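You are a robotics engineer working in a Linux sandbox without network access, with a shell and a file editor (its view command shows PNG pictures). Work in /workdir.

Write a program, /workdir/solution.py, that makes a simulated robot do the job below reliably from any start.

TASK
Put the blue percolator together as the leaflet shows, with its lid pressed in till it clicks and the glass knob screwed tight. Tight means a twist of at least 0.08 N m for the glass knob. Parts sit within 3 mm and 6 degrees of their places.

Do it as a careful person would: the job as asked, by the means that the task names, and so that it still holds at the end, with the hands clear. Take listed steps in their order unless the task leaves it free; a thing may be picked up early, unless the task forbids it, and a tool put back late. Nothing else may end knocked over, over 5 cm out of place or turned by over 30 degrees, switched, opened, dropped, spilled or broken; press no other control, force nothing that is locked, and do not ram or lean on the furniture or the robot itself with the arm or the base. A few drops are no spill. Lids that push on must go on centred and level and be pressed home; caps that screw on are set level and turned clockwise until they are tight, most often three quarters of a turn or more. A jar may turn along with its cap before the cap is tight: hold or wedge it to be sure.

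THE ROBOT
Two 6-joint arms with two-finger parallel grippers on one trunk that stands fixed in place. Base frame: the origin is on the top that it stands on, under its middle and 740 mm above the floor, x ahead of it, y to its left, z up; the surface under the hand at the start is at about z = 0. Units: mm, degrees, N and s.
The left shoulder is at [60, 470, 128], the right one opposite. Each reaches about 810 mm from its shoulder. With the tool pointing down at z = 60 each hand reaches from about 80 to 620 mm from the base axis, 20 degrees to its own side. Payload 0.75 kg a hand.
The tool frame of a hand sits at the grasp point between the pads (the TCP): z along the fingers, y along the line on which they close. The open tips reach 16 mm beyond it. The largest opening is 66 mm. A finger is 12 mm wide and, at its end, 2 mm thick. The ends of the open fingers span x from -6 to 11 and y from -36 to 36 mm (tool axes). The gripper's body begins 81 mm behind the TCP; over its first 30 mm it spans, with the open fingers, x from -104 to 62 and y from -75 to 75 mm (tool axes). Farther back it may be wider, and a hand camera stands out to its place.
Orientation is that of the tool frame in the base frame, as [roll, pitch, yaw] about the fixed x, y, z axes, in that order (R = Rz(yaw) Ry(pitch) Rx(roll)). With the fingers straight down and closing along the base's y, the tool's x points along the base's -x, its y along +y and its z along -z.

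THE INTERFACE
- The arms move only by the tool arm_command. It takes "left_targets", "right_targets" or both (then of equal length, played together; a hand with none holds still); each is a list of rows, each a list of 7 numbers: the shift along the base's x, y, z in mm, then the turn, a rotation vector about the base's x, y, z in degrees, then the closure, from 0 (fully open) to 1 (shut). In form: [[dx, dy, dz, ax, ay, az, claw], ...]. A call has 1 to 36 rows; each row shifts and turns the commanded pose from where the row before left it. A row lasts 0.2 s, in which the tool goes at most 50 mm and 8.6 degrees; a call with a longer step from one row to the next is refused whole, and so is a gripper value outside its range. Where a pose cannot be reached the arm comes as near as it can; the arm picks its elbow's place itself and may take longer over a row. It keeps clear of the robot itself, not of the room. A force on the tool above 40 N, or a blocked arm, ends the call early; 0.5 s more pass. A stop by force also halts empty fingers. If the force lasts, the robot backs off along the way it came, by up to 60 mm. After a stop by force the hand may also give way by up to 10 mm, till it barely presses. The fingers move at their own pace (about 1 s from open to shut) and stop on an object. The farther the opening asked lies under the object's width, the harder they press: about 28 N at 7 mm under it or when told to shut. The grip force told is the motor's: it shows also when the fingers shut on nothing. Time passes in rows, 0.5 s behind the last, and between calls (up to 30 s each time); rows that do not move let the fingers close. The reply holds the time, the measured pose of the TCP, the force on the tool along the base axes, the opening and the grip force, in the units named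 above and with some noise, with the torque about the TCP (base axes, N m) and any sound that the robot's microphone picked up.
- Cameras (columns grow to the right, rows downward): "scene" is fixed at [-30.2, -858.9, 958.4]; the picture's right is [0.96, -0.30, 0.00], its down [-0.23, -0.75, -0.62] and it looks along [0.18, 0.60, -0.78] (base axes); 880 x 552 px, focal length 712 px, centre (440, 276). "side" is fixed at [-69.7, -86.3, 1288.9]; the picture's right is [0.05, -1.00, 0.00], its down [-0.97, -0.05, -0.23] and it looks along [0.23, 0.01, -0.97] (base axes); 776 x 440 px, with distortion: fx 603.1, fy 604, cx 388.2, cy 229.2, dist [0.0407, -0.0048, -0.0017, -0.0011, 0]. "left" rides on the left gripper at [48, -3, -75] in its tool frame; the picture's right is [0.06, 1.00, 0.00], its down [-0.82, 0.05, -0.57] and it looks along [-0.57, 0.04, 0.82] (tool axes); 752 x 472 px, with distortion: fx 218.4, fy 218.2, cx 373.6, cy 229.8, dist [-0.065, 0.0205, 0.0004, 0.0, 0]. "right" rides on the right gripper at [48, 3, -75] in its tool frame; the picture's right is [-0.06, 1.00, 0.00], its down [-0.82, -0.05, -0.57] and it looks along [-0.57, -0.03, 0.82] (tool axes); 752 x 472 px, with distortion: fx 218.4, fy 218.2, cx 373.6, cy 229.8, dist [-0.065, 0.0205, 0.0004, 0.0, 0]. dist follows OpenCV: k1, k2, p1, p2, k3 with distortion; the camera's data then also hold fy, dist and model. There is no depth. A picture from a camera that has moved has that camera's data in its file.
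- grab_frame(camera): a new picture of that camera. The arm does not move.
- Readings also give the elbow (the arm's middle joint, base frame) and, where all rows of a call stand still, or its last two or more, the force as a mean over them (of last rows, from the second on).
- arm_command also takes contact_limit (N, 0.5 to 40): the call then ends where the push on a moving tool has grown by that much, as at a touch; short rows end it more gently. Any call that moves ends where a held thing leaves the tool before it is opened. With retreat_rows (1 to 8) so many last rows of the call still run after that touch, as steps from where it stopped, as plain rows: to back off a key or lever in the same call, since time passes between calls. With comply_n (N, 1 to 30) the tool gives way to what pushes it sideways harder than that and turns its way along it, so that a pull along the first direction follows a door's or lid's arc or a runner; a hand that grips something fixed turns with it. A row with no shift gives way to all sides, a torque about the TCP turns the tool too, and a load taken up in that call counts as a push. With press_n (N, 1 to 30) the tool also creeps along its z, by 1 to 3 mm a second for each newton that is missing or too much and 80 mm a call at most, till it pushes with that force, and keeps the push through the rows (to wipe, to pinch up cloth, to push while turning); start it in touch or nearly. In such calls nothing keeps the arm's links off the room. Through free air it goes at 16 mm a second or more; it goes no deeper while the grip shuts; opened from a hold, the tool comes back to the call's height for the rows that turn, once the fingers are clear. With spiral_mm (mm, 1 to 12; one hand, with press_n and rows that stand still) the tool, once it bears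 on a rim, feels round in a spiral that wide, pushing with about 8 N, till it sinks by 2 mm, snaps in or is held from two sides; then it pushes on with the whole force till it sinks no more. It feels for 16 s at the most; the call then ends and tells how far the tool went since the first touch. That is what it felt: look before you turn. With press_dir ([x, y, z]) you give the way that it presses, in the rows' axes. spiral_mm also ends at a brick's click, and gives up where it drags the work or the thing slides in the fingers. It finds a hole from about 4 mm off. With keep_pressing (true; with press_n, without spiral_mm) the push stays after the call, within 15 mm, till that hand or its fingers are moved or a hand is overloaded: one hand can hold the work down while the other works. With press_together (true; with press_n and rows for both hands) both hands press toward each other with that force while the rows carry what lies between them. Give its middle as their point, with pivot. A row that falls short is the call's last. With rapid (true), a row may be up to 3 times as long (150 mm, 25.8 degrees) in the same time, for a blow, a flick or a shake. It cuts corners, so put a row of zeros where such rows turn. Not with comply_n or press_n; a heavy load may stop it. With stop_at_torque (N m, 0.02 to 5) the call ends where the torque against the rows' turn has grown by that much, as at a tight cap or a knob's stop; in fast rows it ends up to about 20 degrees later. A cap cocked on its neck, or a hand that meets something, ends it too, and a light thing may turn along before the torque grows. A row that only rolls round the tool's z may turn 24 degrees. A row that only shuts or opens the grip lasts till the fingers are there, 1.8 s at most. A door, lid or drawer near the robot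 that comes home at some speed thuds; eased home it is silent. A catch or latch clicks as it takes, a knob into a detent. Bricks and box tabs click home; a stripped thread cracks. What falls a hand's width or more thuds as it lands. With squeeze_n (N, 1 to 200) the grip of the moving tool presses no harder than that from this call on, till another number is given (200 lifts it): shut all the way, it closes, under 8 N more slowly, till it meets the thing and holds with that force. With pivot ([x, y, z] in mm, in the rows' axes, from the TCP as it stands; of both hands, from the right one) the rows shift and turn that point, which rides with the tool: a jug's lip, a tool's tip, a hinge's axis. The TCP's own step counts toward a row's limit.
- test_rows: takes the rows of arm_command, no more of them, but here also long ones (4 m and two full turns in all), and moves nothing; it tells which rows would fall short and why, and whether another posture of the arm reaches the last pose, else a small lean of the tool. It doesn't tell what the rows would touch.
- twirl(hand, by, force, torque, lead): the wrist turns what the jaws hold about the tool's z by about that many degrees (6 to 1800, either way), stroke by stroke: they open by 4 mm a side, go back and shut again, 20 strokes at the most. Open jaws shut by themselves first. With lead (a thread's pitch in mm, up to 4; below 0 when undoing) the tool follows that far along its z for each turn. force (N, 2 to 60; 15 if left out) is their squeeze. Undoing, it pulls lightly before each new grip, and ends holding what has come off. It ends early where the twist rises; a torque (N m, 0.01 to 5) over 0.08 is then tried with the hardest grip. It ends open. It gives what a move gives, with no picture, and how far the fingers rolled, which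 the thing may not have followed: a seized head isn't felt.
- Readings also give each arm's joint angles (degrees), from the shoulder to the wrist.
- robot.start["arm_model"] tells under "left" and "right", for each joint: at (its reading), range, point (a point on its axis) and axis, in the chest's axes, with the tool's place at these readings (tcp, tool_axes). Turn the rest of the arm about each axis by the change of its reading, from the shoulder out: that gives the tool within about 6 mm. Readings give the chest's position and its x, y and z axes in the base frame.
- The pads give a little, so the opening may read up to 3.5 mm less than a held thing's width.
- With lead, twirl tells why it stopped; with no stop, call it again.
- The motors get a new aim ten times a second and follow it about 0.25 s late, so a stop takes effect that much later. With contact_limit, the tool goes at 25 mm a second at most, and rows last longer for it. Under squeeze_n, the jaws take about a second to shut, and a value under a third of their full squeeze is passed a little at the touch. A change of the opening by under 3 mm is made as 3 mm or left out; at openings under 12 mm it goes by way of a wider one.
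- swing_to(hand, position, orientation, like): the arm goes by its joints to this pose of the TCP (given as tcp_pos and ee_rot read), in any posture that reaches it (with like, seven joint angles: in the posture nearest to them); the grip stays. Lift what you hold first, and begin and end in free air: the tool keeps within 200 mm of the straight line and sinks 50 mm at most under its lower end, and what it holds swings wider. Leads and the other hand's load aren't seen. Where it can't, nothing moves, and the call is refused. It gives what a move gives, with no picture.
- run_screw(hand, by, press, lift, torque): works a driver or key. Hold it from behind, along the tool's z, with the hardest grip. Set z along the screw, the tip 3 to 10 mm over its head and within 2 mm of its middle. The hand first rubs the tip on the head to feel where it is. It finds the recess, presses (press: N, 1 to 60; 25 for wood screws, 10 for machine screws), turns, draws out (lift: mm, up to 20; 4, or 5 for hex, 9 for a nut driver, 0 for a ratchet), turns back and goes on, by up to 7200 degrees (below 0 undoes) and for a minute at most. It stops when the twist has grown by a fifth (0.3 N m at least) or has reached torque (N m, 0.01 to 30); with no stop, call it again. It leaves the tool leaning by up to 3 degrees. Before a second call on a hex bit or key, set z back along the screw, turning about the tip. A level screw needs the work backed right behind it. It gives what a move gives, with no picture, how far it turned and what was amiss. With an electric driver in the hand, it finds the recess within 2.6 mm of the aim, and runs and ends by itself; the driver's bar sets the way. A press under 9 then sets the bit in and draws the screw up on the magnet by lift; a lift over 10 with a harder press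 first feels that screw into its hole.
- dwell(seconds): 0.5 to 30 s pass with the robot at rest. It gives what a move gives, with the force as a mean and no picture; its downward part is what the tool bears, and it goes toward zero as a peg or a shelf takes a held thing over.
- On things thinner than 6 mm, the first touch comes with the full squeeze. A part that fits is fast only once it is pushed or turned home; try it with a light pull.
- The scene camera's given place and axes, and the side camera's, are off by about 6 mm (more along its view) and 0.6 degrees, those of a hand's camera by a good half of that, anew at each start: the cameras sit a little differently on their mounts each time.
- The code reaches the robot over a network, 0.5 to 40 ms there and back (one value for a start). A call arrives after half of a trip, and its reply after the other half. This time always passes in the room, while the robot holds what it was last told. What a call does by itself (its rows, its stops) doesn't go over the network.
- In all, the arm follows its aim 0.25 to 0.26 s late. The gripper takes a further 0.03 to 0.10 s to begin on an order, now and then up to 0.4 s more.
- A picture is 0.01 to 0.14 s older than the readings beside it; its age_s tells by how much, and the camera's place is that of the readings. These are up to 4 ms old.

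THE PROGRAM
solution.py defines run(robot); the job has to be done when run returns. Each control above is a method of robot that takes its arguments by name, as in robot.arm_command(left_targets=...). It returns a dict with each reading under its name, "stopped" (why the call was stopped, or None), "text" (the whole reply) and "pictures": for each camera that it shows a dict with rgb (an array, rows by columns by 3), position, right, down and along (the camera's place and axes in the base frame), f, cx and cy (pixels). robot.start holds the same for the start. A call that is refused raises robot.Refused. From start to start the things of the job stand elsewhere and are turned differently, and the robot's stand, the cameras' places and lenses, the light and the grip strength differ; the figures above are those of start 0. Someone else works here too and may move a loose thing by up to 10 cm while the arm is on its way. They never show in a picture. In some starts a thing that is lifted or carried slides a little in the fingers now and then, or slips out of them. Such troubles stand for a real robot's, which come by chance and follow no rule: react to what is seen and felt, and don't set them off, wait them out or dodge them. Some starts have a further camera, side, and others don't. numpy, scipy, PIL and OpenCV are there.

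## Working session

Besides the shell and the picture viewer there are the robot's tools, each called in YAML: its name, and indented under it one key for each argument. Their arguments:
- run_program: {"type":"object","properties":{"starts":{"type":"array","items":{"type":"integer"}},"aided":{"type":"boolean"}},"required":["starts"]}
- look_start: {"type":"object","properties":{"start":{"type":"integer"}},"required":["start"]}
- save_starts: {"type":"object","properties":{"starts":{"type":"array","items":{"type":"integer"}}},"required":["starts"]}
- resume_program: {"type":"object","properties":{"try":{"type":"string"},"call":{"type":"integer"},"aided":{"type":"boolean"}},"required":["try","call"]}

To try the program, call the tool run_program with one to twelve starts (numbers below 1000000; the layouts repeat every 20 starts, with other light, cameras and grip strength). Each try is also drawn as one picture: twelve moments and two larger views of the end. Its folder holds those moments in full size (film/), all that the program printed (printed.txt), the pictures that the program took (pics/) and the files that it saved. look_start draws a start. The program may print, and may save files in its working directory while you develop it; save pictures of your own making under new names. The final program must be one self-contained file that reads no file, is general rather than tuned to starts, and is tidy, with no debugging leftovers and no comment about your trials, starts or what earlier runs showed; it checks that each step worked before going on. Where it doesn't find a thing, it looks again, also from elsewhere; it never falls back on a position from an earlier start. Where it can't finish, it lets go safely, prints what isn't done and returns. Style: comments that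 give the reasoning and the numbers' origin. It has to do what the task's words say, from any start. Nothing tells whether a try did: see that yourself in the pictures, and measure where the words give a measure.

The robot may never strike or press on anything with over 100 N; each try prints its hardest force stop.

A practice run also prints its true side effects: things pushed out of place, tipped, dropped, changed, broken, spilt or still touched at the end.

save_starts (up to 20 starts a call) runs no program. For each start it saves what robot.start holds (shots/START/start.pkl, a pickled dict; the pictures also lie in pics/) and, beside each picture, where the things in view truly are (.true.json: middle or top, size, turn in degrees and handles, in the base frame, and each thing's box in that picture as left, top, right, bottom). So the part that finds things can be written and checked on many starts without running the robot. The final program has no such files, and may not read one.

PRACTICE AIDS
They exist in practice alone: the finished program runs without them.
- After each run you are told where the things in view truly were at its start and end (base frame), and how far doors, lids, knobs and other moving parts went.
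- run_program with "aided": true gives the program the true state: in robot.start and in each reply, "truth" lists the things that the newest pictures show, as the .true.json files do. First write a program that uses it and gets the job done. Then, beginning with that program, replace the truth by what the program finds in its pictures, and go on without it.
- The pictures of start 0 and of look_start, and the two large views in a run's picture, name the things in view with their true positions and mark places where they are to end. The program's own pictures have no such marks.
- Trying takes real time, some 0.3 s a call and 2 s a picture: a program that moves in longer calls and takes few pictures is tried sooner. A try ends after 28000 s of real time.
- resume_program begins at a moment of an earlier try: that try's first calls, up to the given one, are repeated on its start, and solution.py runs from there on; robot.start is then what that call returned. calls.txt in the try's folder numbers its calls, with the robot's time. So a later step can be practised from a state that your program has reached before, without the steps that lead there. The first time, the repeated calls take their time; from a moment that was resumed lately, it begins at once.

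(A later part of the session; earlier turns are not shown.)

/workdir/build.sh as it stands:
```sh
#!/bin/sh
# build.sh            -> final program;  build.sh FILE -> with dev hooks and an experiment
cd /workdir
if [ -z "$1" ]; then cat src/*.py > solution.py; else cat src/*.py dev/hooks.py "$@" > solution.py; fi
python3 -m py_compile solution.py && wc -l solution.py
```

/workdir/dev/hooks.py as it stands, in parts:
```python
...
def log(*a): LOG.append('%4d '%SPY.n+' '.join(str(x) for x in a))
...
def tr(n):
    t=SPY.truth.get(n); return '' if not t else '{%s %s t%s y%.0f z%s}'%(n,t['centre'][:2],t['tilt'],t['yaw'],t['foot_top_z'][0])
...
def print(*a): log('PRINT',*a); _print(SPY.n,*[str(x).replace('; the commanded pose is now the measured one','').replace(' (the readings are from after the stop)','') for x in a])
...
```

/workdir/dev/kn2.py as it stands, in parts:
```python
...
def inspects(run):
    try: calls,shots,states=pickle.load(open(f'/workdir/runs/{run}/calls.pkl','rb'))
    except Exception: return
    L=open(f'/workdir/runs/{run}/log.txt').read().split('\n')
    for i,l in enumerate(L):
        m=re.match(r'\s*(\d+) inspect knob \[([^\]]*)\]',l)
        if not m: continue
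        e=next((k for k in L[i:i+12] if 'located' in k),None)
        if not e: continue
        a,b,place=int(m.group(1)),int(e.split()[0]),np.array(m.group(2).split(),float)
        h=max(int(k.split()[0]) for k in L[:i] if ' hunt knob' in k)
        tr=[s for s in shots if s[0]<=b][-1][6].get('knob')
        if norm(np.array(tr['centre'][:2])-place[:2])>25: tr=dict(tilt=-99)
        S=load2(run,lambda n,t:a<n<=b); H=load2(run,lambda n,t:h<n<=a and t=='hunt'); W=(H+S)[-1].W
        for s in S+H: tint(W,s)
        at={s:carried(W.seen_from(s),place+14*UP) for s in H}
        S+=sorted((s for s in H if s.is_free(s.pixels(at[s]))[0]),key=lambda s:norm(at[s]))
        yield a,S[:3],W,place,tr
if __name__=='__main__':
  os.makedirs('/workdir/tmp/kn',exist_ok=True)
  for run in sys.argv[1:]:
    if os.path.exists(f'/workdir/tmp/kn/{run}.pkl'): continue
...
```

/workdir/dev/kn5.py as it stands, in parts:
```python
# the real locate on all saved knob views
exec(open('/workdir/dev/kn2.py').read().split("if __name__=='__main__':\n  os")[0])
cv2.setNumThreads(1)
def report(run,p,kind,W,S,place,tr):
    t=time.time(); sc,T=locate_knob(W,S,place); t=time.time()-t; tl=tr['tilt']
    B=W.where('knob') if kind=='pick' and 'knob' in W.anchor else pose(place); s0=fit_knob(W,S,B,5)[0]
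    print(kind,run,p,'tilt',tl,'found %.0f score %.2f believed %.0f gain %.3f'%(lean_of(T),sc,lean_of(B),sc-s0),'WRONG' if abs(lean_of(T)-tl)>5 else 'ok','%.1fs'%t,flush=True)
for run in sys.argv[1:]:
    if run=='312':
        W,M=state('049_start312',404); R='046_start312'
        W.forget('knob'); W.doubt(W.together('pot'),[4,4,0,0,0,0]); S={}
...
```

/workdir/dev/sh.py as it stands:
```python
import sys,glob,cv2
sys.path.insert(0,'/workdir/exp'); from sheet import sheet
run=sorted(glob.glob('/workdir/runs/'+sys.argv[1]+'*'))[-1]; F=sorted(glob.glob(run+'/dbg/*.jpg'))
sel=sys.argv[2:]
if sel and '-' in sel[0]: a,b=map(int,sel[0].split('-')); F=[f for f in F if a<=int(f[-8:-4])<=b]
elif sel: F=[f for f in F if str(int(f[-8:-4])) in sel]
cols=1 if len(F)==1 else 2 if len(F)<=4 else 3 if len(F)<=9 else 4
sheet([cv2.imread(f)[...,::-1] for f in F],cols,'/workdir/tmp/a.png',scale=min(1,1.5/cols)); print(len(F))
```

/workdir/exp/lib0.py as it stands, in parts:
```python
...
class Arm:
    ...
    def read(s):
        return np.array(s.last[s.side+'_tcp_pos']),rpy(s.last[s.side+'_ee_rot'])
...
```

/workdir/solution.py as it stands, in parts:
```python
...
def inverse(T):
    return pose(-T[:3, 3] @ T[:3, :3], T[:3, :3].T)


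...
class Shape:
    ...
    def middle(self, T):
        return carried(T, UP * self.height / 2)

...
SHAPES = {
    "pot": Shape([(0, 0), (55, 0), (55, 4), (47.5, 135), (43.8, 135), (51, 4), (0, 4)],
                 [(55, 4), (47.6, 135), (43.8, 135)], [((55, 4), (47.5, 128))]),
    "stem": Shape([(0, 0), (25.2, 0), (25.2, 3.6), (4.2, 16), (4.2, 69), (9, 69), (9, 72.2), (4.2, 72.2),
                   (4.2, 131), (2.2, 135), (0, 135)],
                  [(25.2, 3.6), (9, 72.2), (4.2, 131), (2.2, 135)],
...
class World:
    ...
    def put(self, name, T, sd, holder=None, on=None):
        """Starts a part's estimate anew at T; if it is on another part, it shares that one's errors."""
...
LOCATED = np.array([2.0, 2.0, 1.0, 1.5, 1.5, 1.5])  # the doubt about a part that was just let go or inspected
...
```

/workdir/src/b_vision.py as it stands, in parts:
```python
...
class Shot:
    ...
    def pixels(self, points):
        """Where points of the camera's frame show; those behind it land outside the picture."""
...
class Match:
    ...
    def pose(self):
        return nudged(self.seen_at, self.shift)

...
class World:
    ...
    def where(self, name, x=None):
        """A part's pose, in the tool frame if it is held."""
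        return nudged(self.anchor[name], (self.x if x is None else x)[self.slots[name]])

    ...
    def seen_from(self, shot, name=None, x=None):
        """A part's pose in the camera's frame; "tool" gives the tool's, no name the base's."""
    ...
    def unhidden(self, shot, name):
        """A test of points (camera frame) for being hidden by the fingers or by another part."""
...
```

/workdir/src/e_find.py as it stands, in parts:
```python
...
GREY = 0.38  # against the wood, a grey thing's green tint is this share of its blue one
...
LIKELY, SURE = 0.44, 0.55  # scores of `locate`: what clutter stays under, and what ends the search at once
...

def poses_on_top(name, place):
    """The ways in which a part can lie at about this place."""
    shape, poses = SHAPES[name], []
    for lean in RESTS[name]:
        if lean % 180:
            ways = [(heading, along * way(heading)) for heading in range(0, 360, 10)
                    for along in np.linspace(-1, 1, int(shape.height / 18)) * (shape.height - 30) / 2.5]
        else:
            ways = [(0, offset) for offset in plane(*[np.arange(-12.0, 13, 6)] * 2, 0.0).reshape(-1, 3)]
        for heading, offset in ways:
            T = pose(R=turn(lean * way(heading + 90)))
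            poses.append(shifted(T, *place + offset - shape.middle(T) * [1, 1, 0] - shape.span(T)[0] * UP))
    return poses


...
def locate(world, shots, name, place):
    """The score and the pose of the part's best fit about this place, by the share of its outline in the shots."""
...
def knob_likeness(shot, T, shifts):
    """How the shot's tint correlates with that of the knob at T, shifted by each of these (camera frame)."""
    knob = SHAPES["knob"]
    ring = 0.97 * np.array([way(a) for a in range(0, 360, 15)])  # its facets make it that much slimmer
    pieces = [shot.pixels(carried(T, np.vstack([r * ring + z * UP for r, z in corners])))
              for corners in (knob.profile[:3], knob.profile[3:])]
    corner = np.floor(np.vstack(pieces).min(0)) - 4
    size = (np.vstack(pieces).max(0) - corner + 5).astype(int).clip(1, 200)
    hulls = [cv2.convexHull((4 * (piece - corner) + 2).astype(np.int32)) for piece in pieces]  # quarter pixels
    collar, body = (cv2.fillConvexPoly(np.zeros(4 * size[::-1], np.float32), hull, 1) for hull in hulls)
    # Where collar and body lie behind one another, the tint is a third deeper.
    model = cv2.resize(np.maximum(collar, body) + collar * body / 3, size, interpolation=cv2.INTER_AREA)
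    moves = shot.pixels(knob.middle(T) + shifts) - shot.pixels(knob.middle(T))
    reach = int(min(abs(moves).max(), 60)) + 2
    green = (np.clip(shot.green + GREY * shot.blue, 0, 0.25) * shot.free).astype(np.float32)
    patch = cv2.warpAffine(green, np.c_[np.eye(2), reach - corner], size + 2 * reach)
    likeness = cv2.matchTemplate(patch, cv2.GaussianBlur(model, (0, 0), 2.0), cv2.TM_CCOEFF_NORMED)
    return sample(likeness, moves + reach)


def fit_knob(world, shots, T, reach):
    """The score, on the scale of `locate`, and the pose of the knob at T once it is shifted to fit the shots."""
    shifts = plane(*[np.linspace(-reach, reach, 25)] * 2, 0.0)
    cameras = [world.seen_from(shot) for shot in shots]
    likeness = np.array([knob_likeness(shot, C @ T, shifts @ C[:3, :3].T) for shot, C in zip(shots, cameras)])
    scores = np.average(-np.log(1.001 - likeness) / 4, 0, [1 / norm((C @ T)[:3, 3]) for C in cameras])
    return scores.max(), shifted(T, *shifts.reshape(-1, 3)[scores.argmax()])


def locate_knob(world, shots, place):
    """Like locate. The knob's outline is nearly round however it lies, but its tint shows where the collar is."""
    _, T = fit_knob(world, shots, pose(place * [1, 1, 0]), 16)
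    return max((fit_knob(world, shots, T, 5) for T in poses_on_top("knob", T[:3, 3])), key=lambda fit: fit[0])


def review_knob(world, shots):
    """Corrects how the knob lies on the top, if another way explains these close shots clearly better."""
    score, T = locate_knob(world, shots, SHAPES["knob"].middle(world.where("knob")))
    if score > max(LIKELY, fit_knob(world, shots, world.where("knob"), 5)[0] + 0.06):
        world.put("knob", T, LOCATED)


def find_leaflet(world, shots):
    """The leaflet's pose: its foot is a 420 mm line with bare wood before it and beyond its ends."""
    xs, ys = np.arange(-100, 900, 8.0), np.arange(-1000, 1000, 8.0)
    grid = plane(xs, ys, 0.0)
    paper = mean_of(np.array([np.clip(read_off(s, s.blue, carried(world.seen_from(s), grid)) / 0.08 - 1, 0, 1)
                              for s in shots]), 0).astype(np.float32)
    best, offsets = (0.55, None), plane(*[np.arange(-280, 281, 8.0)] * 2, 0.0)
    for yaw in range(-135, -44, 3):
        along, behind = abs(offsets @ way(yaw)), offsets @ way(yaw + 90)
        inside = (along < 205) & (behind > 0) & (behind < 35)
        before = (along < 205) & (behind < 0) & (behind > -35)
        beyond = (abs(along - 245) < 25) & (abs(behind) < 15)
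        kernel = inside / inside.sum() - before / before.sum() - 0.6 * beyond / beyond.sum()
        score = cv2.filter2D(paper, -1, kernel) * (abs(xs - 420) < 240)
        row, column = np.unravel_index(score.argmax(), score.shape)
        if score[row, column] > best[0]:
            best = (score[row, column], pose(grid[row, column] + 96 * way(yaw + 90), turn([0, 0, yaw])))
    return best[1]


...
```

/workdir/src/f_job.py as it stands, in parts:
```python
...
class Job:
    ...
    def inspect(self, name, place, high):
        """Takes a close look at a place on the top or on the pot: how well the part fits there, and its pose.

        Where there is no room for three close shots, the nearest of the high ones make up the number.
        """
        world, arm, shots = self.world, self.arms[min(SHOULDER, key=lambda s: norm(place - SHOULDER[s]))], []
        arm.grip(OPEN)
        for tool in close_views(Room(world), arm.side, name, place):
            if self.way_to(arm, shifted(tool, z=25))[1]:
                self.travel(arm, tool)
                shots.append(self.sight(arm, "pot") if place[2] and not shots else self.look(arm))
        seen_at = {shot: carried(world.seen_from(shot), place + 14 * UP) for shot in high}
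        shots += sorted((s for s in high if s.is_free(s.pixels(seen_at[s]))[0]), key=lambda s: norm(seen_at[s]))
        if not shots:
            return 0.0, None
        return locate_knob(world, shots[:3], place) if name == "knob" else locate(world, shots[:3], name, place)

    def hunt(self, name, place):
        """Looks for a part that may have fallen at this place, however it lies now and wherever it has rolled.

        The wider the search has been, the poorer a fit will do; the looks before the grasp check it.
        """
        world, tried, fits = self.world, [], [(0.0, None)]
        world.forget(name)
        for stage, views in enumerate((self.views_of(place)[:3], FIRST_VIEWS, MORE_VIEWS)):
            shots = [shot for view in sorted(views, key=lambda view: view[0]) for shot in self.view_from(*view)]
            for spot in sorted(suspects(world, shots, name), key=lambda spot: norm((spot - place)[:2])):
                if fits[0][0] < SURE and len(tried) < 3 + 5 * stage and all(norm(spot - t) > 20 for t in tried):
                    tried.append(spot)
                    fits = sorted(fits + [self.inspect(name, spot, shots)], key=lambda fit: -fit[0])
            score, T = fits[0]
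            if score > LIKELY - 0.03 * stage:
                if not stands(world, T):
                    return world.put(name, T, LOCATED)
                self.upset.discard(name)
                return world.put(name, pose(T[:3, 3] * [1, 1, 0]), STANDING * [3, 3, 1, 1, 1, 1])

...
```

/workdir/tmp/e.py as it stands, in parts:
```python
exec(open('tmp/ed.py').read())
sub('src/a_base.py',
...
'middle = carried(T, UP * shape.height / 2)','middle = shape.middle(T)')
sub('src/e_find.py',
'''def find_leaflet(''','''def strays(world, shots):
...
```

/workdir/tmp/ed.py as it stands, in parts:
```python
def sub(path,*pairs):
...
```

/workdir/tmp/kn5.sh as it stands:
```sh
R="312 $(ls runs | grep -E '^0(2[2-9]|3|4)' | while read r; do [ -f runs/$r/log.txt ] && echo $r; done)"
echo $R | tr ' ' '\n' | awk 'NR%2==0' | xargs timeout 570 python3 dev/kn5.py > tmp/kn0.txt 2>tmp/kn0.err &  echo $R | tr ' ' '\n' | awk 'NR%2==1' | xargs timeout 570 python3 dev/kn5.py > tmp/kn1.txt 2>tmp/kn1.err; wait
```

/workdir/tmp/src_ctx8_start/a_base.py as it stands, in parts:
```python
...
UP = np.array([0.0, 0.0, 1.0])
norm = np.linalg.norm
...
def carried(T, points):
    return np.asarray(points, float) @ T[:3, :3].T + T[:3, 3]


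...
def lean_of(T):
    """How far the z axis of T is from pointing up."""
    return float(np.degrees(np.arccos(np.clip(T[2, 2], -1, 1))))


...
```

run_program:
  starts: [312,314,302,309,308,306]
  aided: true

```text
start 312: the program ran to its end; ended at 617 s after 576 calls; force stops 0; side effects: perc knob is still touched; picture: runs/050_start312/film.png
truly, at the start (base frame, mm): percolator pot middle [152.0, -122.0, 68.0], turned 162.0 degrees; pump stem middle [172.0, 37.0, 68.0], turned -93.0 degrees; percolator basket middle [196.0, 120.0, 23.0], turned 157.0 degrees; spreader plate middle [100.0, 246.0, 9.0], turned -42.0 degrees; percolator lid middle [82.0, -295.0, 14.0], turned -105.0 degrees; glass knob middle [336.0, -350.0, 15.0], turned 41.0 degrees; leaflet middle [471.0, -459.0, 133.0], turned -94.0 degrees
truly, at the end (base frame, mm): percolator pot middle [152.0, -122.0, 68.0], turned 162.0 degrees; pump stem middle [172.0, 37.0, 68.0], turned -93.0 degrees; percolator basket middle [196.0, 120.0, 23.0], turned 157.0 degrees; spreader plate middle [100.0, 246.0, 9.0], turned -42.0 degrees; percolator lid middle [82.0, -295.0, 14.0], turned -105.0 degrees; glass knob middle [380.0, -125.0, 52.0], turned -148.0 degrees; leaflet middle [471.0, -459.0, 133.0], turned -94.0 degrees
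62   WOULD FIT {knob [335.0, -349.0] t3 y38 z25.0} believed lean 3
69 DROPPED {knob [253.0, -296.0] t49 y94 z-10.0} lie
232   WOULD FIT {knob [255.0, -299.0] t0 y19 z35.0} believed lean 2
239 DROPPED {knob [253.0, -265.0] t49 y124 z-10.0} 
334   WOULD FIT {knob [254.0, -301.0] t1 y173 z35.0} believed lean 1
341 DROPPED {knob [261.0, -347.0] t0 y32 z0.0} lie
390   WOULD FIT {knob [261.0, -346.0] t0 y32 z35.0} believed lean 1
397 DROPPED {knob [274.0, -349.0] t180 y-48 z0.0} 
576   WOULD FIT {knob [380.0, -125.0] t0 y-148 z37.0} believed lean 2
calls 576 t 616.4 real 984

start 314: the program ran to its end; ended at 910 s after 814 calls; force stops 0; side effects: perc knob is still touched; picture: runs/050_start314/film.png
truly, at the start (base frame, mm): percolator pot middle [152.0, -171.0, 68.0], turned 29.0 degrees; pump stem middle [373.0, -63.0, 68.0], turned 31.0 degrees; percolator basket middle [324.0, 51.0, 23.0], turned -136.0 degrees; spreader plate middle [374.0, 192.0, 9.0], turned 9.0 degrees; percolator lid middle [262.0, -418.0, 14.0], turned 58.0 degrees; glass knob middle [210.0, -569.0, 15.0], turned 176.0 degrees; leaflet middle [563.0, -414.0, 133.0], turned -84.0 degrees
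truly, at the end (base frame, mm): percolator pot middle [152.0, -171.0, 68.0], turned 29.0 degrees; pump stem middle [373.0, -63.0, 68.0], turned 31.0 degrees; percolator basket middle [324.0, 51.0, 23.0], turned -136.0 degrees; spreader plate middle [374.0, 192.0, 9.0], turned 9.0 degrees; percolator lid middle [262.0, -418.0, 14.0], turned 58.0 degrees; glass knob middle [326.0, -246.0, 50.0], turned -166.0 degrees; leaflet middle [563.0, -414.0, 133.0], turned -84.0 degrees
61   WOULD FIT {knob [209.0, -570.0] t0 y176 z36.0} believed lean 2
68 DROPPED {knob [283.0, -255.0] t49 y-109 z-7.0} lie
232   WOULD FIT {knob [322.0, -243.0] t0 y131 z34.0} believed lean 0
239 DROPPED {knob [246.0, -175.0] t126 y-116 z-6.0} 
429   WOULD FIT {knob [204.0, 1.0] t0 y-94 z35.0} believed lean 2
436 DROPPED {knob [382.0, -269.0] t95 y84 z-5.0} lie
626   WOULD FIT {knob [321.0, -242.0] t0 y-35 z35.0} believed lean 1
633 DROPPED {knob [320.0, -287.0] t180 y40 z0.0} 
814   WOULD FIT {knob [326.0, -246.0] t0 y-166 z35.0} believed lean 1
calls 814 t 909.4 real 1449

start 302: the program ran to its end; ended at 528 s after 388 calls; force stops 0; side effects: none; picture: runs/050_start302/film.png
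truly, at the start (base frame, mm): percolator pot middle [243.0, 73.0, 68.0], turned -130.0 degrees; pump stem middle [323.0, 421.0, 68.0], turned -153.0 degrees; percolator basket middle [135.0, 313.0, 23.0], turned -32.0 degrees; spreader plate middle [335.0, 255.0, 9.0], turned -148.0 degrees; percolator lid middle [218.0, -280.0, 14.0], turned -125.0 degrees; glass knob middle [321.0, -417.0, 15.0], turned 124.0 degrees; leaflet middle [490.0, -453.0, 133.0], turned -93.0 degrees
truly, at the end (base frame, mm): percolator pot middle [243.0, 73.0, 68.0], turned -130.0 degrees; pump stem middle [323.0, 421.0, 68.0], turned -153.0 degrees; percolator basket middle [135.0, 313.0, 23.0], turned -32.0 degrees; spreader plate middle [335.0, 255.0, 9.0], turned -148.0 degrees; percolator lid middle [218.0, -280.0, 14.0], turned -125.0 degrees; glass knob middle [299.0, 136.0, 17.0], turned -108.0 degrees
43 Setback: the knob isn't where it was.
123   WOULD FIT {knob [358.0, 5.0] t0 y121 z32.0} believed lean 1
130 DROPPED {knob [299.0, 136.0] t126 y-108 z-7.0} lie
388 FAILED no arm can take the knob where it is
calls 388 t 528.5 real 842

start 309: the program ran to its end; ended at 769 s after 710 calls; force stops 0; side effects: perc knob is still touched; picture: runs/050_start309/film.png
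truly, at the start (base frame, mm): percolator pot middle [317.0, -129.0, 68.0], turned -90.0 degrees; pump stem middle [212.0, 162.0, 68.0], turned -179.0 degrees; percolator basket middle [39.0, 110.0, 23.0], turned 40.0 degrees; spreader plate middle [336.0, 328.0, 9.0], turned -34.0 degrees; percolator lid middle [126.0, -183.0, 14.0], turned 138.0 degrees; glass knob middle [332.0, -545.0, 15.0], turned -39.0 degrees; leaflet middle [562.0, -371.0, 133.0], turned -86.0 degrees
truly, at the end (base frame, mm): percolator pot middle [317.0, -129.0, 68.0], turned -90.0 degrees; pump stem middle [212.0, 162.0, 68.0], turned -179.0 degrees; percolator basket middle [39.0, 110.0, 23.0], turned 40.0 degrees; spreader plate middle [336.0, 328.0, 9.0], turned -34.0 degrees; percolator lid middle [126.0, -183.0, 14.0], turned 138.0 degrees; glass knob middle [232.0, -332.0, 50.0], turned 162.0 degrees; leaflet middle [562.0, -371.0, 133.0], turned -86.0 degrees
78 Setback: the knob isn't where it was.
109   WOULD FIT {knob [393.0, -476.0] t0 y-33 z34.0} believed lean 1
116 DROPPED {knob [350.0, -353.0] t180 y4 z0.0} lie
365   WOULD FIT {knob [236.0, -334.0] t0 y131 z35.0} believed lean 1
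372 DROPPED {knob [270.0, -338.0] t180 y-40 z0.0} 
550   WOULD FIT {knob [233.0, -330.0] t0 y-60 z35.0} believed lean 2
557 DROPPED {knob [241.0, -316.0] t0 y47 z0.0} lie
607   WOULD FIT {knob [241.0, -316.0] t0 y46 z35.0} believed lean 1
614 DROPPED {knob [204.0, -341.0] t49 y-128 z-10.0} 
710   WOULD FIT {knob [232.0, -332.0] t0 y162 z35.0} believed lean 3
calls 710 t 768.8 real 1214

start 308: the program ran to its end; ended at 608 s after 534 calls; force stops 0; side effects: perc knob is still touched; picture: runs/050_start308/film.png
truly, at the start (base frame, mm): percolator pot middle [223.0, -169.0, 68.0], turned -24.0 degrees; pump stem middle [337.0, 134.0, 68.0], turned 83.0 degrees; percolator basket middle [242.0, 144.0, 23.0], turned -80.0 degrees; spreader plate middle [372.0, 302.0, 9.0], turned 55.0 degrees; percolator lid middle [361.0, -354.0, 14.0], turned 100.0 degrees; glass knob middle [234.0, -498.0, 15.0], turned 166.0 degrees; leaflet middle [608.0, -424.0, 133.0], turned -86.0 degrees
truly, at the end (base frame, mm): percolator pot middle [223.0, -169.0, 68.0], turned -24.0 degrees; pump stem middle [337.0, 134.0, 68.0], turned 83.0 degrees; percolator basket middle [242.0, 144.0, 23.0], turned -80.0 degrees; spreader plate middle [372.0, 302.0, 9.0], turned 55.0 degrees; percolator lid middle [361.0, -354.0, 14.0], turned 100.0 degrees; glass knob middle [50.0, -239.0, 50.0], turned -86.0 degrees
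60   WOULD FIT {knob [229.0, -498.0] t1 y165 z31.0} believed lean 2
67 DROPPED {knob [218.0, -322.0] t0 y-36 z0.0} lie
119   WOULD FIT {knob [218.0, -323.0] t0 y-35 z35.0} believed lean 2
126 DROPPED {knob [184.0, -317.0] t0 y87 z0.0} 
183   WOULD FIT {knob [183.0, -318.0] t0 y87 z35.0} believed lean 7
190 DROPPED {knob [198.0, -325.0] t49 y-108 z-6.0} lie
363   WOULD FIT {knob [49.0, -243.0] t0 y28 z34.0} believed lean 1
370 DROPPED {knob [197.0, -309.0] t126 y112 z-9.0} 
534   WOULD FIT {knob [50.0, -239.0] t0 y-86 z35.0} believed lean 1
calls 534 t 607.4 real 989

start 306: the program ran to its end; ended at 1542 s after 1362 calls; force stops 0; side effects: perc knob is still touched; picture: runs/050_start306/film.png
truly, at the start (base frame, mm): percolator pot middle [281.0, -113.0, 68.0], turned -101.0 degrees; pump stem middle [144.0, 78.0, 68.0], turned 38.0 degrees; percolator basket middle [325.0, 86.0, 23.0], turned -67.0 degrees; spreader plate middle [88.0, 252.0, 9.0], turned -134.0 degrees; percolator lid middle [284.0, -434.0, 14.0], turned 124.0 degrees; glass knob middle [261.0, -276.0, 15.0], turned 177.0 degrees; leaflet middle [505.0, -477.0, 133.0], turned -105.0 degrees
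truly, at the end (base frame, mm): percolator pot middle [281.0, -113.0, 68.0], turned -101.0 degrees; pump stem middle [144.0, 78.0, 68.0], turned 38.0 degrees; percolator basket middle [325.0, 86.0, 23.0], turned -67.0 degrees; spreader plate middle [88.0, 252.0, 9.0], turned -134.0 degrees; percolator lid middle [284.0, -434.0, 14.0], turned 124.0 degrees; glass knob middle [140.0, -62.0, 50.0], turned 24.0 degrees
63   WOULD FIT {knob [260.0, -275.0] t0 y177 z36.0} believed lean 4
70 DROPPED {knob [234.0, -308.0] t170 y-14 z-3.0} lie
383   WOULD FIT {knob [141.0, -60.0] t0 y-81 z35.0} believed lean 2
390 DROPPED {knob [10.0, -337.0] t95 y51 z-9.0} 
428 Setback: the right arm stopped: out of reach.
458 Setback: the right arm stopped: out of reach.
498 Setback: the right arm stopped: out of reach.
528 Setback: the right arm stopped: out of reach.
566 Setback: the right arm stopped: out of reach.
631 Setback: the right arm stopped: out of reach.
813   WOULD FIT {knob [22.0, -243.0] t0 y-176 z34.0} believed lean 4
820 DROPPED {knob [170.0, -271.0] t49 y36 z-7.0} lie
929 Setback: the right arm stopped: stopped in row 3 (right hand): the held thing left the tool.
1109   WOULD FIT {knob [105.0, -240.0] t0 y147 z35.0} believed lean 0
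1116 DROPPED {knob [137.0, -245.0] t173 y80 z-3.0} 
1362   WOULD FIT {knob [140.0, -62.0] t0 y24 z35.0} believed lean 0
calls 1362 t 1541.9 real 2468
```

```bash
cd /workdir; grep -h -E "review" runs/050_*/log.txt | grep -c .; grep -h CHANGED runs/050_*/log.txt | cut -c1-150; sed -n '/ 126 PRINT/,/ 183 PRINT/p' runs/050_start308/log.txt | cut -c1-200 | tail -16;  grep -E "pick|located|review|!!|setting|PRINT" runs/050_start302/log.txt | cut -c1-170 | tail -24; grep '!!' runs/050_start306/log.txt | cut -c1-330 | head -8
```

```text
63
 114   review believed 0.75 lean 0 az -155 | best 1.07 lean 180 az -0 CHANGED {knob [234.0, -308.0] t170 y-14 z-3.0}
 862   review believed 0.78 lean 0 az -158 | best 0.94 lean 49 az 130 CHANGED {knob [170.0, -271.0] t49 y36 z-7.0}
 243   review believed 0.86 lean 0 az -106 | best 0.92 lean 49 az -20 CHANGED {knob [198.0, -325.0] t49 y-108 z-6.0}
 160   review believed 0.71 lean 0 az -80 | best 1.01 lean 180 az -0 CHANGED {knob [350.0, -353.0] t180 y4 z0.0}
 113   review believed 0.79 lean 0 az 172 | best 0.96 lean 49 az -20 CHANGED {knob [253.0, -296.0] t49 y94 z-10.0}
 112   review believed 0.66 lean 0 az -84 | best 1.11 lean 49 az 170 CHANGED {knob [283.0, -255.0] t49 y-109 z-7.0}
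 476   review believed 0.74 lean 0 az -33 | best 0.92 lean 95 az 150 CHANGED {knob [382.0, -269.0] t95 y84 z-5.0}
 137 inspect knob [ 185. -320.    0.]
 142   look pot 0.86/125/s0 lid 0.78/81/s0 basket 0.52/212/s0 stem 0.76/54/s3 
 146   look pot 0.76/69/s0 
 150   look lid 0.94/102/s0 ~pot 0.86/14/s2 
 150   located 1.05 [ 185.  -318.7   15. ] lean 0 az 0 {knob [184.0, -317.0] t0 y87 z0.0}
 150 found pot [-1.1 -0.5] lid [ 2.2 -0.7] stem [-0.6 -0.6] plate [-2.1  0.4] basket [-0.5 -0.3] knob [ 1.  -1.7] handle [336.0] leaflet [ 611.9 -435. ] {pot [223.0, -169.0] t0 y-24 z0.0}
 150 pick knob ('right', array([ 49., 199.,  24., -59.,   0.,   0.,   0.]), 'Grip', None)
 155   look knob 0.58/53/s4 pot 0.87/46/s1 lid 0.83/166/s1 
 158   look knob 0.52/54/s1 pot 0.87/34/s2 lid 0.79/155/s0 
 166   approach 8 calls [ 0.7 -0.1  1.9] drag 4.6
 173   lower True 7 calls [ 0.5 -0.2  0.5] F 4.8 drag 4.6
 175   lower True 2 calls [1.7 0.5 0.3] F 3.4 drag 4.4
 177   look ~knob 0.49/62/s37 ~pot 0.74/22/s4 lid 0.70/154/s0 
 177   review believed 1.01 lean 0 az 89 | best 0.99 lean 0 az 0  {knob [184.0, -317.0] t0 y87 z0.0}
 182   look knob 0.68/38/s3 pot 0.82/37/s2 lid 0.80/154/s0 | hand [ 6.8 -0.2 26.6] lean [-6.9  0.6] gap 32.3 {knob [183.0, -318.0] t0 y87 z35.0}
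 183 PRINT   WOULD FIT {knob [183.0, -318.0] t0 y87 z35.0} believed lean 7
  35 pick knob ('right', array([ 10., 263.,  24., -15.,   0.,   0.,  -0.]), 'Grip', array([350.,   0.,   0.]))
  43 PRINT Setback: the knob isn't where it was.
  45 pick knob ('right', array([ 27., 225.,  24., -59.,   0.,   0.,   0.]), 'Grip', array([350.,   0.,   0.]))
  65   review believed 0.97 lean 0 az 172 | best 0.97 lean 0 az 0  {knob [264.0, -361.0] t0 y122 z0.0}
  70   setting (array([350.,   0.,   0.]), -31.67546873810921, 0) [ 58. 552.  23. -90.   1.   2.   0.]
  96 pick knob ('left', array([-58., 555.,  24.,  30.,   0.,   0.,   0.]), 'Grip', None)
 117   review believed 0.93 lean 0 az 120 | best 0.93 lean 0 az 0  {knob [357.0, 4.0] t0 y122 z0.0}
 123 PRINT   WOULD FIT {knob [358.0, 5.0] t0 y121 z32.0} believed lean 1
 130 PRINT DROPPED {knob [299.0, 136.0] t126 y-108 z-7.0} lie
 154   located 0.21 [296.3 137.2  16.2] lean 126 az 10 {knob [299.0, 136.0] t126 y-108 z-7.0}
 167   located 0.16 [125.2 290.3  16.4] lean 95 az -110 {knob [299.0, 136.0] t126 y-108 z-7.0}
 210   located 0.11 [238.2  28.   15. ] lean 180 az -0 {knob [299.0, 136.0] t126 y-108 z-7.0}
 219   located 0.09 [ 491.  -257.5   16.4] lean 95 az -150 {knob [299.0, 136.0] t126 y-108 z-7.0}
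 233   located 0.13 [142.8 511.1  16.4] lean 95 az -70 {knob [299.0, 136.0] t126 y-108 z-7.0}
 246   located 0.10 [335.  622.7  15. ] lean 0 az 0 {knob [299.0, 136.0] t126 y-108 z-7.0}
 255   located 0.14 [446.  648.8  16.2] lean 126 az 110 {knob [299.0, 136.0] t126 y-108 z-7.0}
 269   located 0.12 [-148.8  422.8   16.2] lean 126 az -110 {knob [299.0, 136.0] t126 y-108 z-7.0}
 312   located 0.05 [162.2 399.7  16.4] lean 95 az 180 {knob [299.0, 136.0] t126 y-108 z-7.0}
 318   located 0.08 [-62.3  -5.3  18.1] lean 49 az -170 {knob [299.0, 136.0] t126 y-108 z-7.0}
 328   located 0.08 [556.7 625.   15. ] lean 0 az 0 {knob [299.0, 136.0] t126 y-108 z-7.0}
 341   located 0.09 [351.8 645.3  15. ] lean 0 az 0 {knob [299.0, 136.0] t126 y-108 z-7.0}
 354   located 0.10 [-112.8  327.    16.4] lean 95 az -50 {knob [299.0, 136.0] t126 y-108 z-7.0}
 388 PRINT FAILED no arm can take the knob where it is
 428    !! None right hand out of reach, approached as far as the arm can: row 1 (row 1: the arm would meet the robot's body; short by 4.0 mm and 0.0 degrees)
 458    !! None right hand out of reach, approached as far as the arm can: row 2 (row 2: the arm would meet the robot's body; short by 4.0 mm and 0.0 degrees)
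 498    !! None right hand out of reach, approached as far as the arm can: row 1 (row 1: the arm would meet the robot's body; short by 6.0 mm and 0.0 degrees)
 528    !! None right hand out of reach, approached as far as the arm can: row 2 (row 2: the arm would meet the robot's body; short by 7.0 mm and 0.0 degrees)
 566    !! None right hand out of reach, approached as far as the arm can: row 1 (row 1: the arm would meet the robot's body; short by 6.0 mm and 0.0 degrees)
 631    !! None right hand out of reach, approached as far as the arm can: row 2 (row 2: the arm would meet the robot's body; short by 9.0 mm and 0.0 degrees)
 929    !! stopped in row 3 (right hand): the held thing left the tool; the commanded pose is now the measured one stopped in row 3 (right hand): the held thing left the tool; the commanded pose is now the measured one
```

```bash
cd /workdir && sed -n '/ 130 PRINT/,/ 154   located/p' runs/050_start302/log.txt | cut -c1-160; python3 dev/sh.py 050_start302 131-154
```

```text
 130 PRINT DROPPED {knob [299.0, 136.0] t126 y-108 z-7.0} lie
 130 recover
 132 add knob
 132 hunt knob [380.2 150.5 130.2]
 135   look plate 0.46/137/s0 pot 0.79/216/s4 
 138   look stem 0.60/156/s2 basket 0.50/223/s1 plate 0.52/50/s9 
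 141   look stem 0.57/141/s0 plate 0.57/138/s1 basket 0.77/59/s1 pot 0.56/103/s0 
 141 inspect knob [294.1 136.1   0. ]
 146   look ~plate 0.89/21/s1 ~pot 0.37/49/s6 
 150   look plate 0.56/138/s1 pot 0.70/120/s2 
 154   look pot 0.85/169/s6 plate 0.70/117/s0 lid 0.66/133/s1 
 154   located 0.21 [296.3 137.2  16.2] lean 126 az 10 {knob [299.0, 136.0] t126 y-108 z-7.0}
6
```

View /workdir/tmp/a.png

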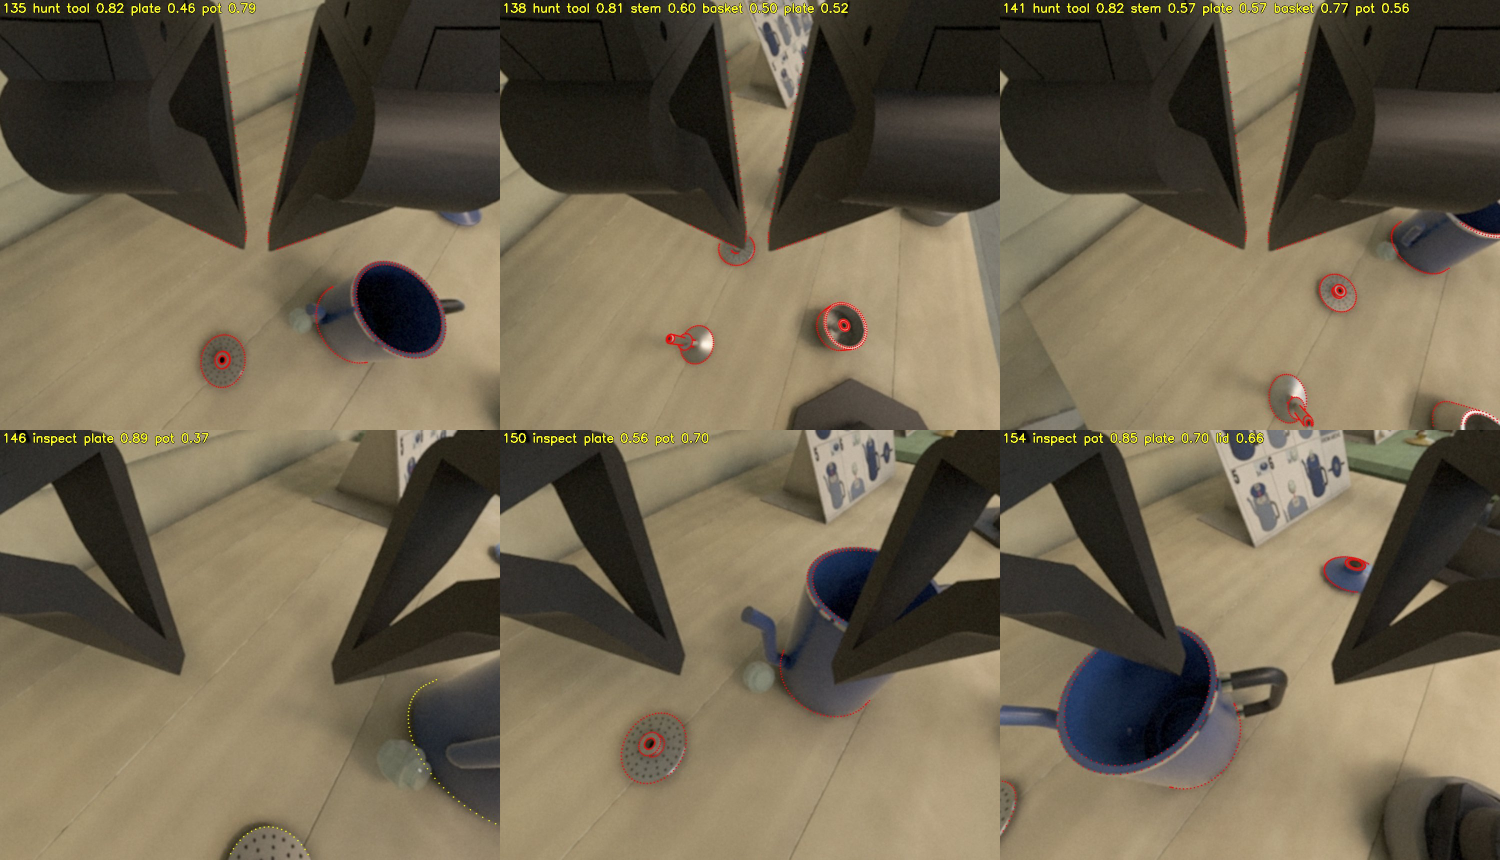

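```bash
cd /workdir && python3 - <<'E'
exec(open('tmp/ed.py').read())
sub('src/f_job.py',('        seen_at = {shot: carried(world.seen_from(shot), place + 14 * UP)','    def hunt('),'''        shots = showing(world, shots + high, name, place + 14 * UP)[:3]
        if not shots:
            return 0.0, None
        return locate_knob(world, shots, place) if name == "knob" else locate(world, shots, name, place)

''')
sub('src/e_find.py','def poses_on_top(','''def showing(world, shots, name, point):
    """The shots in which nothing known hides this point of a part, the nearest first."""
    at = {shot: carried(world.seen_from(shot), [point]) for shot in shots}
    return sorted((shot for shot in shots if world.unhidden(shot, name)(at[shot], shot.pixels(at[shot]))[0]),
                  key=lambda shot: norm(at[shot]))


def poses_on_top(''','5)[0] + 0.06)','5)[0] + 0.03)',
'''    green = (np.clip(shot.green + GREY * shot.blue, 0, 0.25) * shot.free).astype(np.float32)
''','''    # Against the wood, green over red is the least noisy; the limit keeps out the pot and grey things.
    green = np.minimum(shot.green + GREY * shot.blue, GATE * shot.green).clip(0, 0.25) * shot.free
''','patch = cv2.warpAffine(green,','patch = cv2.warpAffine(green.astype(np.float32),')
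s=open('dev/kn2.py').read()
a=s.index("        at={s:carried"); b=s.index("        yield a,S[:3]")
s=s[:a]+"        S=showing(W,S+H,'knob',place+14*UP)\n        if not S: continue\n"+s[b:]
open('dev/kn2.py','w').write(s)
s=open('dev/kn5.py').read()
a=s.index('def report'); b=s.index('for run in sys')
s=s[:a]+'''def report(run,p,kind,W,S,place,tr):
  global GATE
  for GATE in (3,5,8):
    sc,T=locate_knob(W,S,place); tl=tr['tilt']
    B=W.where('knob') if kind=='pick' and 'knob' in W.anchor else pose(place); s0=fit_knob(W,S,B,5)[0]
    print(kind,run,p,'tilt',tl,'found %.0f score %.2f believed %.0f gain %.3f'%(lean_of(T),sc,lean_of(B),sc-s0),'WRONG' if abs(lean_of(T)-tl)>12 else 'ok','G%d'%GATE,flush=True)
'''+s[b:]
open('dev/kn5.py','w').write(s)
E
sed -i 's/0(2\[2-9\]|3|4)/0(2[4-9]|34|45|5)/' tmp/kn5.sh; time sh tmp/kn5.sh; cat tmp/kn?.err; cat > tmp/kn5r.py <<'E'
import glob,numpy as np
L=[l.split() for f in glob.glob('tmp/kn?.txt') for l in open(f)]
for g in sorted({l[-1] for l in L}):
    A=[l for l in L if l[-1]==g]; T=[l for l in A if l[4]!='-99']
    print(g,len(T),'clutter',np.sort([float(l[8]) for l in A if l[4]=='-99'])[-5:],'true',np.sort([float(l[8]) for l in T])[:6])
    print('   gains when belief wrong',np.sort([float(l[12]) for l in T if l[0]=='pick' and abs(float(l[10])-float(l[4]))>15])[:5])
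    for l in T:
        if l[13]=='WRONG': print('    ',*l)
E
python3 tmp/kn5r.py
```

```text
G3 267 clutter [0.12 0.14 0.14 0.19 0.26] true [0.4  0.48 0.51 0.52 0.52 0.54]
   gains when belief wrong [0.103 0.131 0.139 0.14  0.16 ]
     inspect 029_start63 760 tilt 0 found 180 score 0.40 believed 0 gain 0.108 WRONG G3
     inspect 029_start63 863 tilt 0 found 95 score 0.62 believed 0 gain 0.005 WRONG G3
     inspect 029_start63 920 tilt 0 found 126 score 0.60 believed 0 gain 0.001 WRONG G3
     inspect 029_start65 871 tilt 49 found 95 score 0.74 believed 0 gain 0.131 WRONG G3
     pick 050_start308 214 tilt 49 found 126 score 0.71 believed 0 gain 0.131 WRONG G3
     pick 050_start308 291 tilt 49 found 126 score 0.48 believed 48 gain 0.018 WRONG G3
     inspect 050_start308 201 tilt 49 found 126 score 0.73 believed 0 gain 0.180 WRONG G3
     inspect 046_start312 487 tilt 126 found 49 score 0.90 believed 0 gain 0.125 WRONG G3
     inspect 029_start61 886 tilt 180 found 49 score 0.62 believed 0 gain 0.084 WRONG G3
     pick 029_start96 772 tilt 49 found 95 score 0.56 believed 176 gain 0.139 WRONG G3
     pick 034_start243 501 tilt 126 found 180 score 0.52 believed 124 gain -0.067 WRONG G3
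     pick 050_start314 160 tilt 52 found 126 score 0.83 believed 50 gain -0.016 WRONG G3
     pick 050_start314 722 tilt 95 found 180 score 0.80 believed 95 gain -0.194 WRONG G3
G5 267 clutter [0.13 0.14 0.15 0.19 0.26] true [0.44 0.51 0.53 0.55 0.58 0.59]
   gains when belief wrong [0.063 0.1   0.136 0.137 0.145]
     inspect 029_start63 760 tilt 0 found 180 score 0.44 believed 0 gain 0.131 WRONG G5
     inspect 029_start63 863 tilt 0 found 95 score 0.67 believed 0 gain 0.003 WRONG G5
     pick 050_start308 214 tilt 49 found 95 score 0.78 believed 0 gain 0.063 WRONG G5
     pick 050_start308 291 tilt 49 found 126 score 0.51 believed 48 gain 0.022 WRONG G5
     inspect 046_start312 487 tilt 126 found 49 score 0.95 believed 0 gain 0.114 WRONG G5
     inspect 029_start61 886 tilt 180 found 49 score 0.65 believed 0 gain 0.098 WRONG G5
     pick 029_start71 913 tilt 95 found 180 score 0.67 believed 96 gain -0.037 WRONG G5
     pick 029_start96 772 tilt 49 found 95 score 0.60 believed 176 gain 0.151 WRONG G5
     pick 034_start243 501 tilt 126 found 180 score 0.53 believed 124 gain -0.077 WRONG G5
     pick 050_start306 1216 tilt 95 found 180 score 0.73 believed 95 gain -0.101 WRONG G5
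     pick 050_start314 263 tilt 126 found 180 score 0.58 believed 123 gain -0.063 WRONG G5
     pick 050_start314 722 tilt 95 found 180 score 0.84 believed 95 gain -0.189 WRONG G5
G8 267 clutter [0.13 0.14 0.16 0.19 0.26] true [0.46 0.52 0.53 0.55 0.59 0.59]
   gains when belief wrong [0.054 0.106 0.123 0.142 0.151]
     inspect 029_start63 760 tilt 0 found 180 score 0.46 believed 0 gain 0.143 WRONG G8
     inspect 029_start63 863 tilt 0 found 95 score 0.71 believed 0 gain 0.000 WRONG G8
     pick 050_start308 291 tilt 49 found 126 score 0.52 believed 48 gain 0.022 WRONG G8
     inspect 046_start312 487 tilt 126 found 49 score 0.96 believed 0 gain 0.115 WRONG G8
     inspect 029_start61 886 tilt 180 found 49 score 0.65 believed 0 gain 0.102 WRONG G8
     pick 029_start96 772 tilt 49 found 95 score 0.61 believed 176 gain 0.154 WRONG G8
     pick 034_start243 501 tilt 126 found 180 score 0.53 believed 124 gain -0.085 WRONG G8
     pick 050_start306 242 tilt 95 found 180 score 0.81 believed 94 gain -0.121 WRONG G8
     pick 050_start306 1216 tilt 95 found 180 score 0.79 believed 95 gain -0.109 WRONG G8
     pick 050_start309 460 tilt 95 found 180 score 0.68 believed 95 gain -0.087 WRONG G8
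     pick 050_start314 263 tilt 126 found 180 score 0.59 believed 123 gain -0.071 WRONG G8
     pick 050_start314 722 tilt 95 found 180 score 0.87 believed 95 gain -0.185 WRONG G8
real	6m38.790s
user	11m19.878s
sys	0m2.223s
```

```bash
cd /workdir && grep -h "050_start302 141" tmp/kn?.txt; python3 - <<'E'
exec(open('tmp/ed.py').read())
sub('src/e_find.py','GATE * shot.green','8 * shot.green','-np.log(1.001 - likeness) / 4','-0.3 * np.log(1.001 - likeness)',
'np.linspace(-reach, reach, 25)','np.arange(-reach, reach, 0.4)',
'fit_knob(world, shots, T, 5) for','fit_knob(world, shots, T, 10) for','5)[0] + 0.03)','10)[0] + 0.04)')
s=open('dev/kn5.py').read().replace('(3,5,8)','(8,)'); open('dev/kn5.py','w').write(s)
E
time sh tmp/kn5.sh; cat tmp/kn?.err; python3 tmp/kn5r.py;  grep -h "050_start302 141" tmp/kn?.txt; cat tmp/kn?.txt | grep '^pick.*tilt 0 ' | sort -k13,13gr | head -5
```

```text
inspect 050_start302 141 tilt 126 found 126 score 0.61 believed 0 gain 0.016 ok G3
inspect 050_start302 141 tilt 126 found 126 score 0.70 believed 0 gain 0.048 ok G5
inspect 050_start302 141 tilt 126 found 126 score 0.73 believed 0 gain 0.062 ok G8
G8 267 clutter [0.17 0.17 0.2  0.23 0.32] true [0.56 0.63 0.64 0.66 0.7  0.71]
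   gains when belief wrong [0.069 0.138 0.144 0.17  0.184]
     inspect 029_start63 760 tilt 0 found 180 score 0.56 believed 0 gain 0.187 WRONG G8
     pick 050_start308 291 tilt 49 found 126 score 0.63 believed 48 gain 0.030 WRONG G8
     inspect 046_start312 487 tilt 126 found 49 score 1.14 believed 0 gain 0.121 WRONG G8
     inspect 029_start61 886 tilt 180 found 49 score 0.78 believed 0 gain 0.116 WRONG G8
     pick 034_start243 501 tilt 126 found 180 score 0.64 believed 124 gain -0.094 WRONG G8
     pick 050_start306 1216 tilt 95 found 180 score 0.95 believed 95 gain -0.123 WRONG G8
     pick 050_start314 263 tilt 126 found 180 score 0.71 believed 123 gain -0.075 WRONG G8
     pick 050_start314 722 tilt 95 found 180 score 1.06 believed 95 gain -0.182 WRONG G8
inspect 050_start302 141 tilt 126 found 126 score 0.87 believed 0 gain 0.074 ok G8
pick 029_start63 951 tilt 0 found 0 score 1.06 believed 99 gain 0.207 ok G8
pick 028_start63 475 tilt 0 found 0 score 1.20 believed 0 gain 0.136 ok G8
pick 027_start101 301 tilt 0 found 0 score 1.26 believed 0 gain 0.107 ok G8
pick 029_start90 688 tilt 0 found 0 score 1.19 believed 0 gain 0.092 ok G8
pick 045_start250 634 tilt 0 found 0 score 1.21 believed 0 gain 0.091 ok G8
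real	3m4.857s
user	5m12.686s
sys	0m2.473s
```

```bash
cd /workdir && python3 - <<'E'
exec(open('tmp/ed.py').read())
sub('src/e_find.py',('    score, T = locate_knob(world, shots, SHAPES["knob"].middle(world.where("knob")))','def find_leaflet'),
'''    believed = world.where("knob")
    score, T = locate_knob(world, shots, SHAPES["knob"].middle(believed))
    if lean_of(inverse(believed) @ T) > 25 and score > max(LIKELY, fit_knob(world, shots, believed, 10)[0] + 0.04):
        world.put("knob", T, LOCATED)


''')
E
./build.sh; awk 'length>115' solution.py; ./build.sh exp/none.py
```

```text
2083 solution.py
2195 solution.py
```

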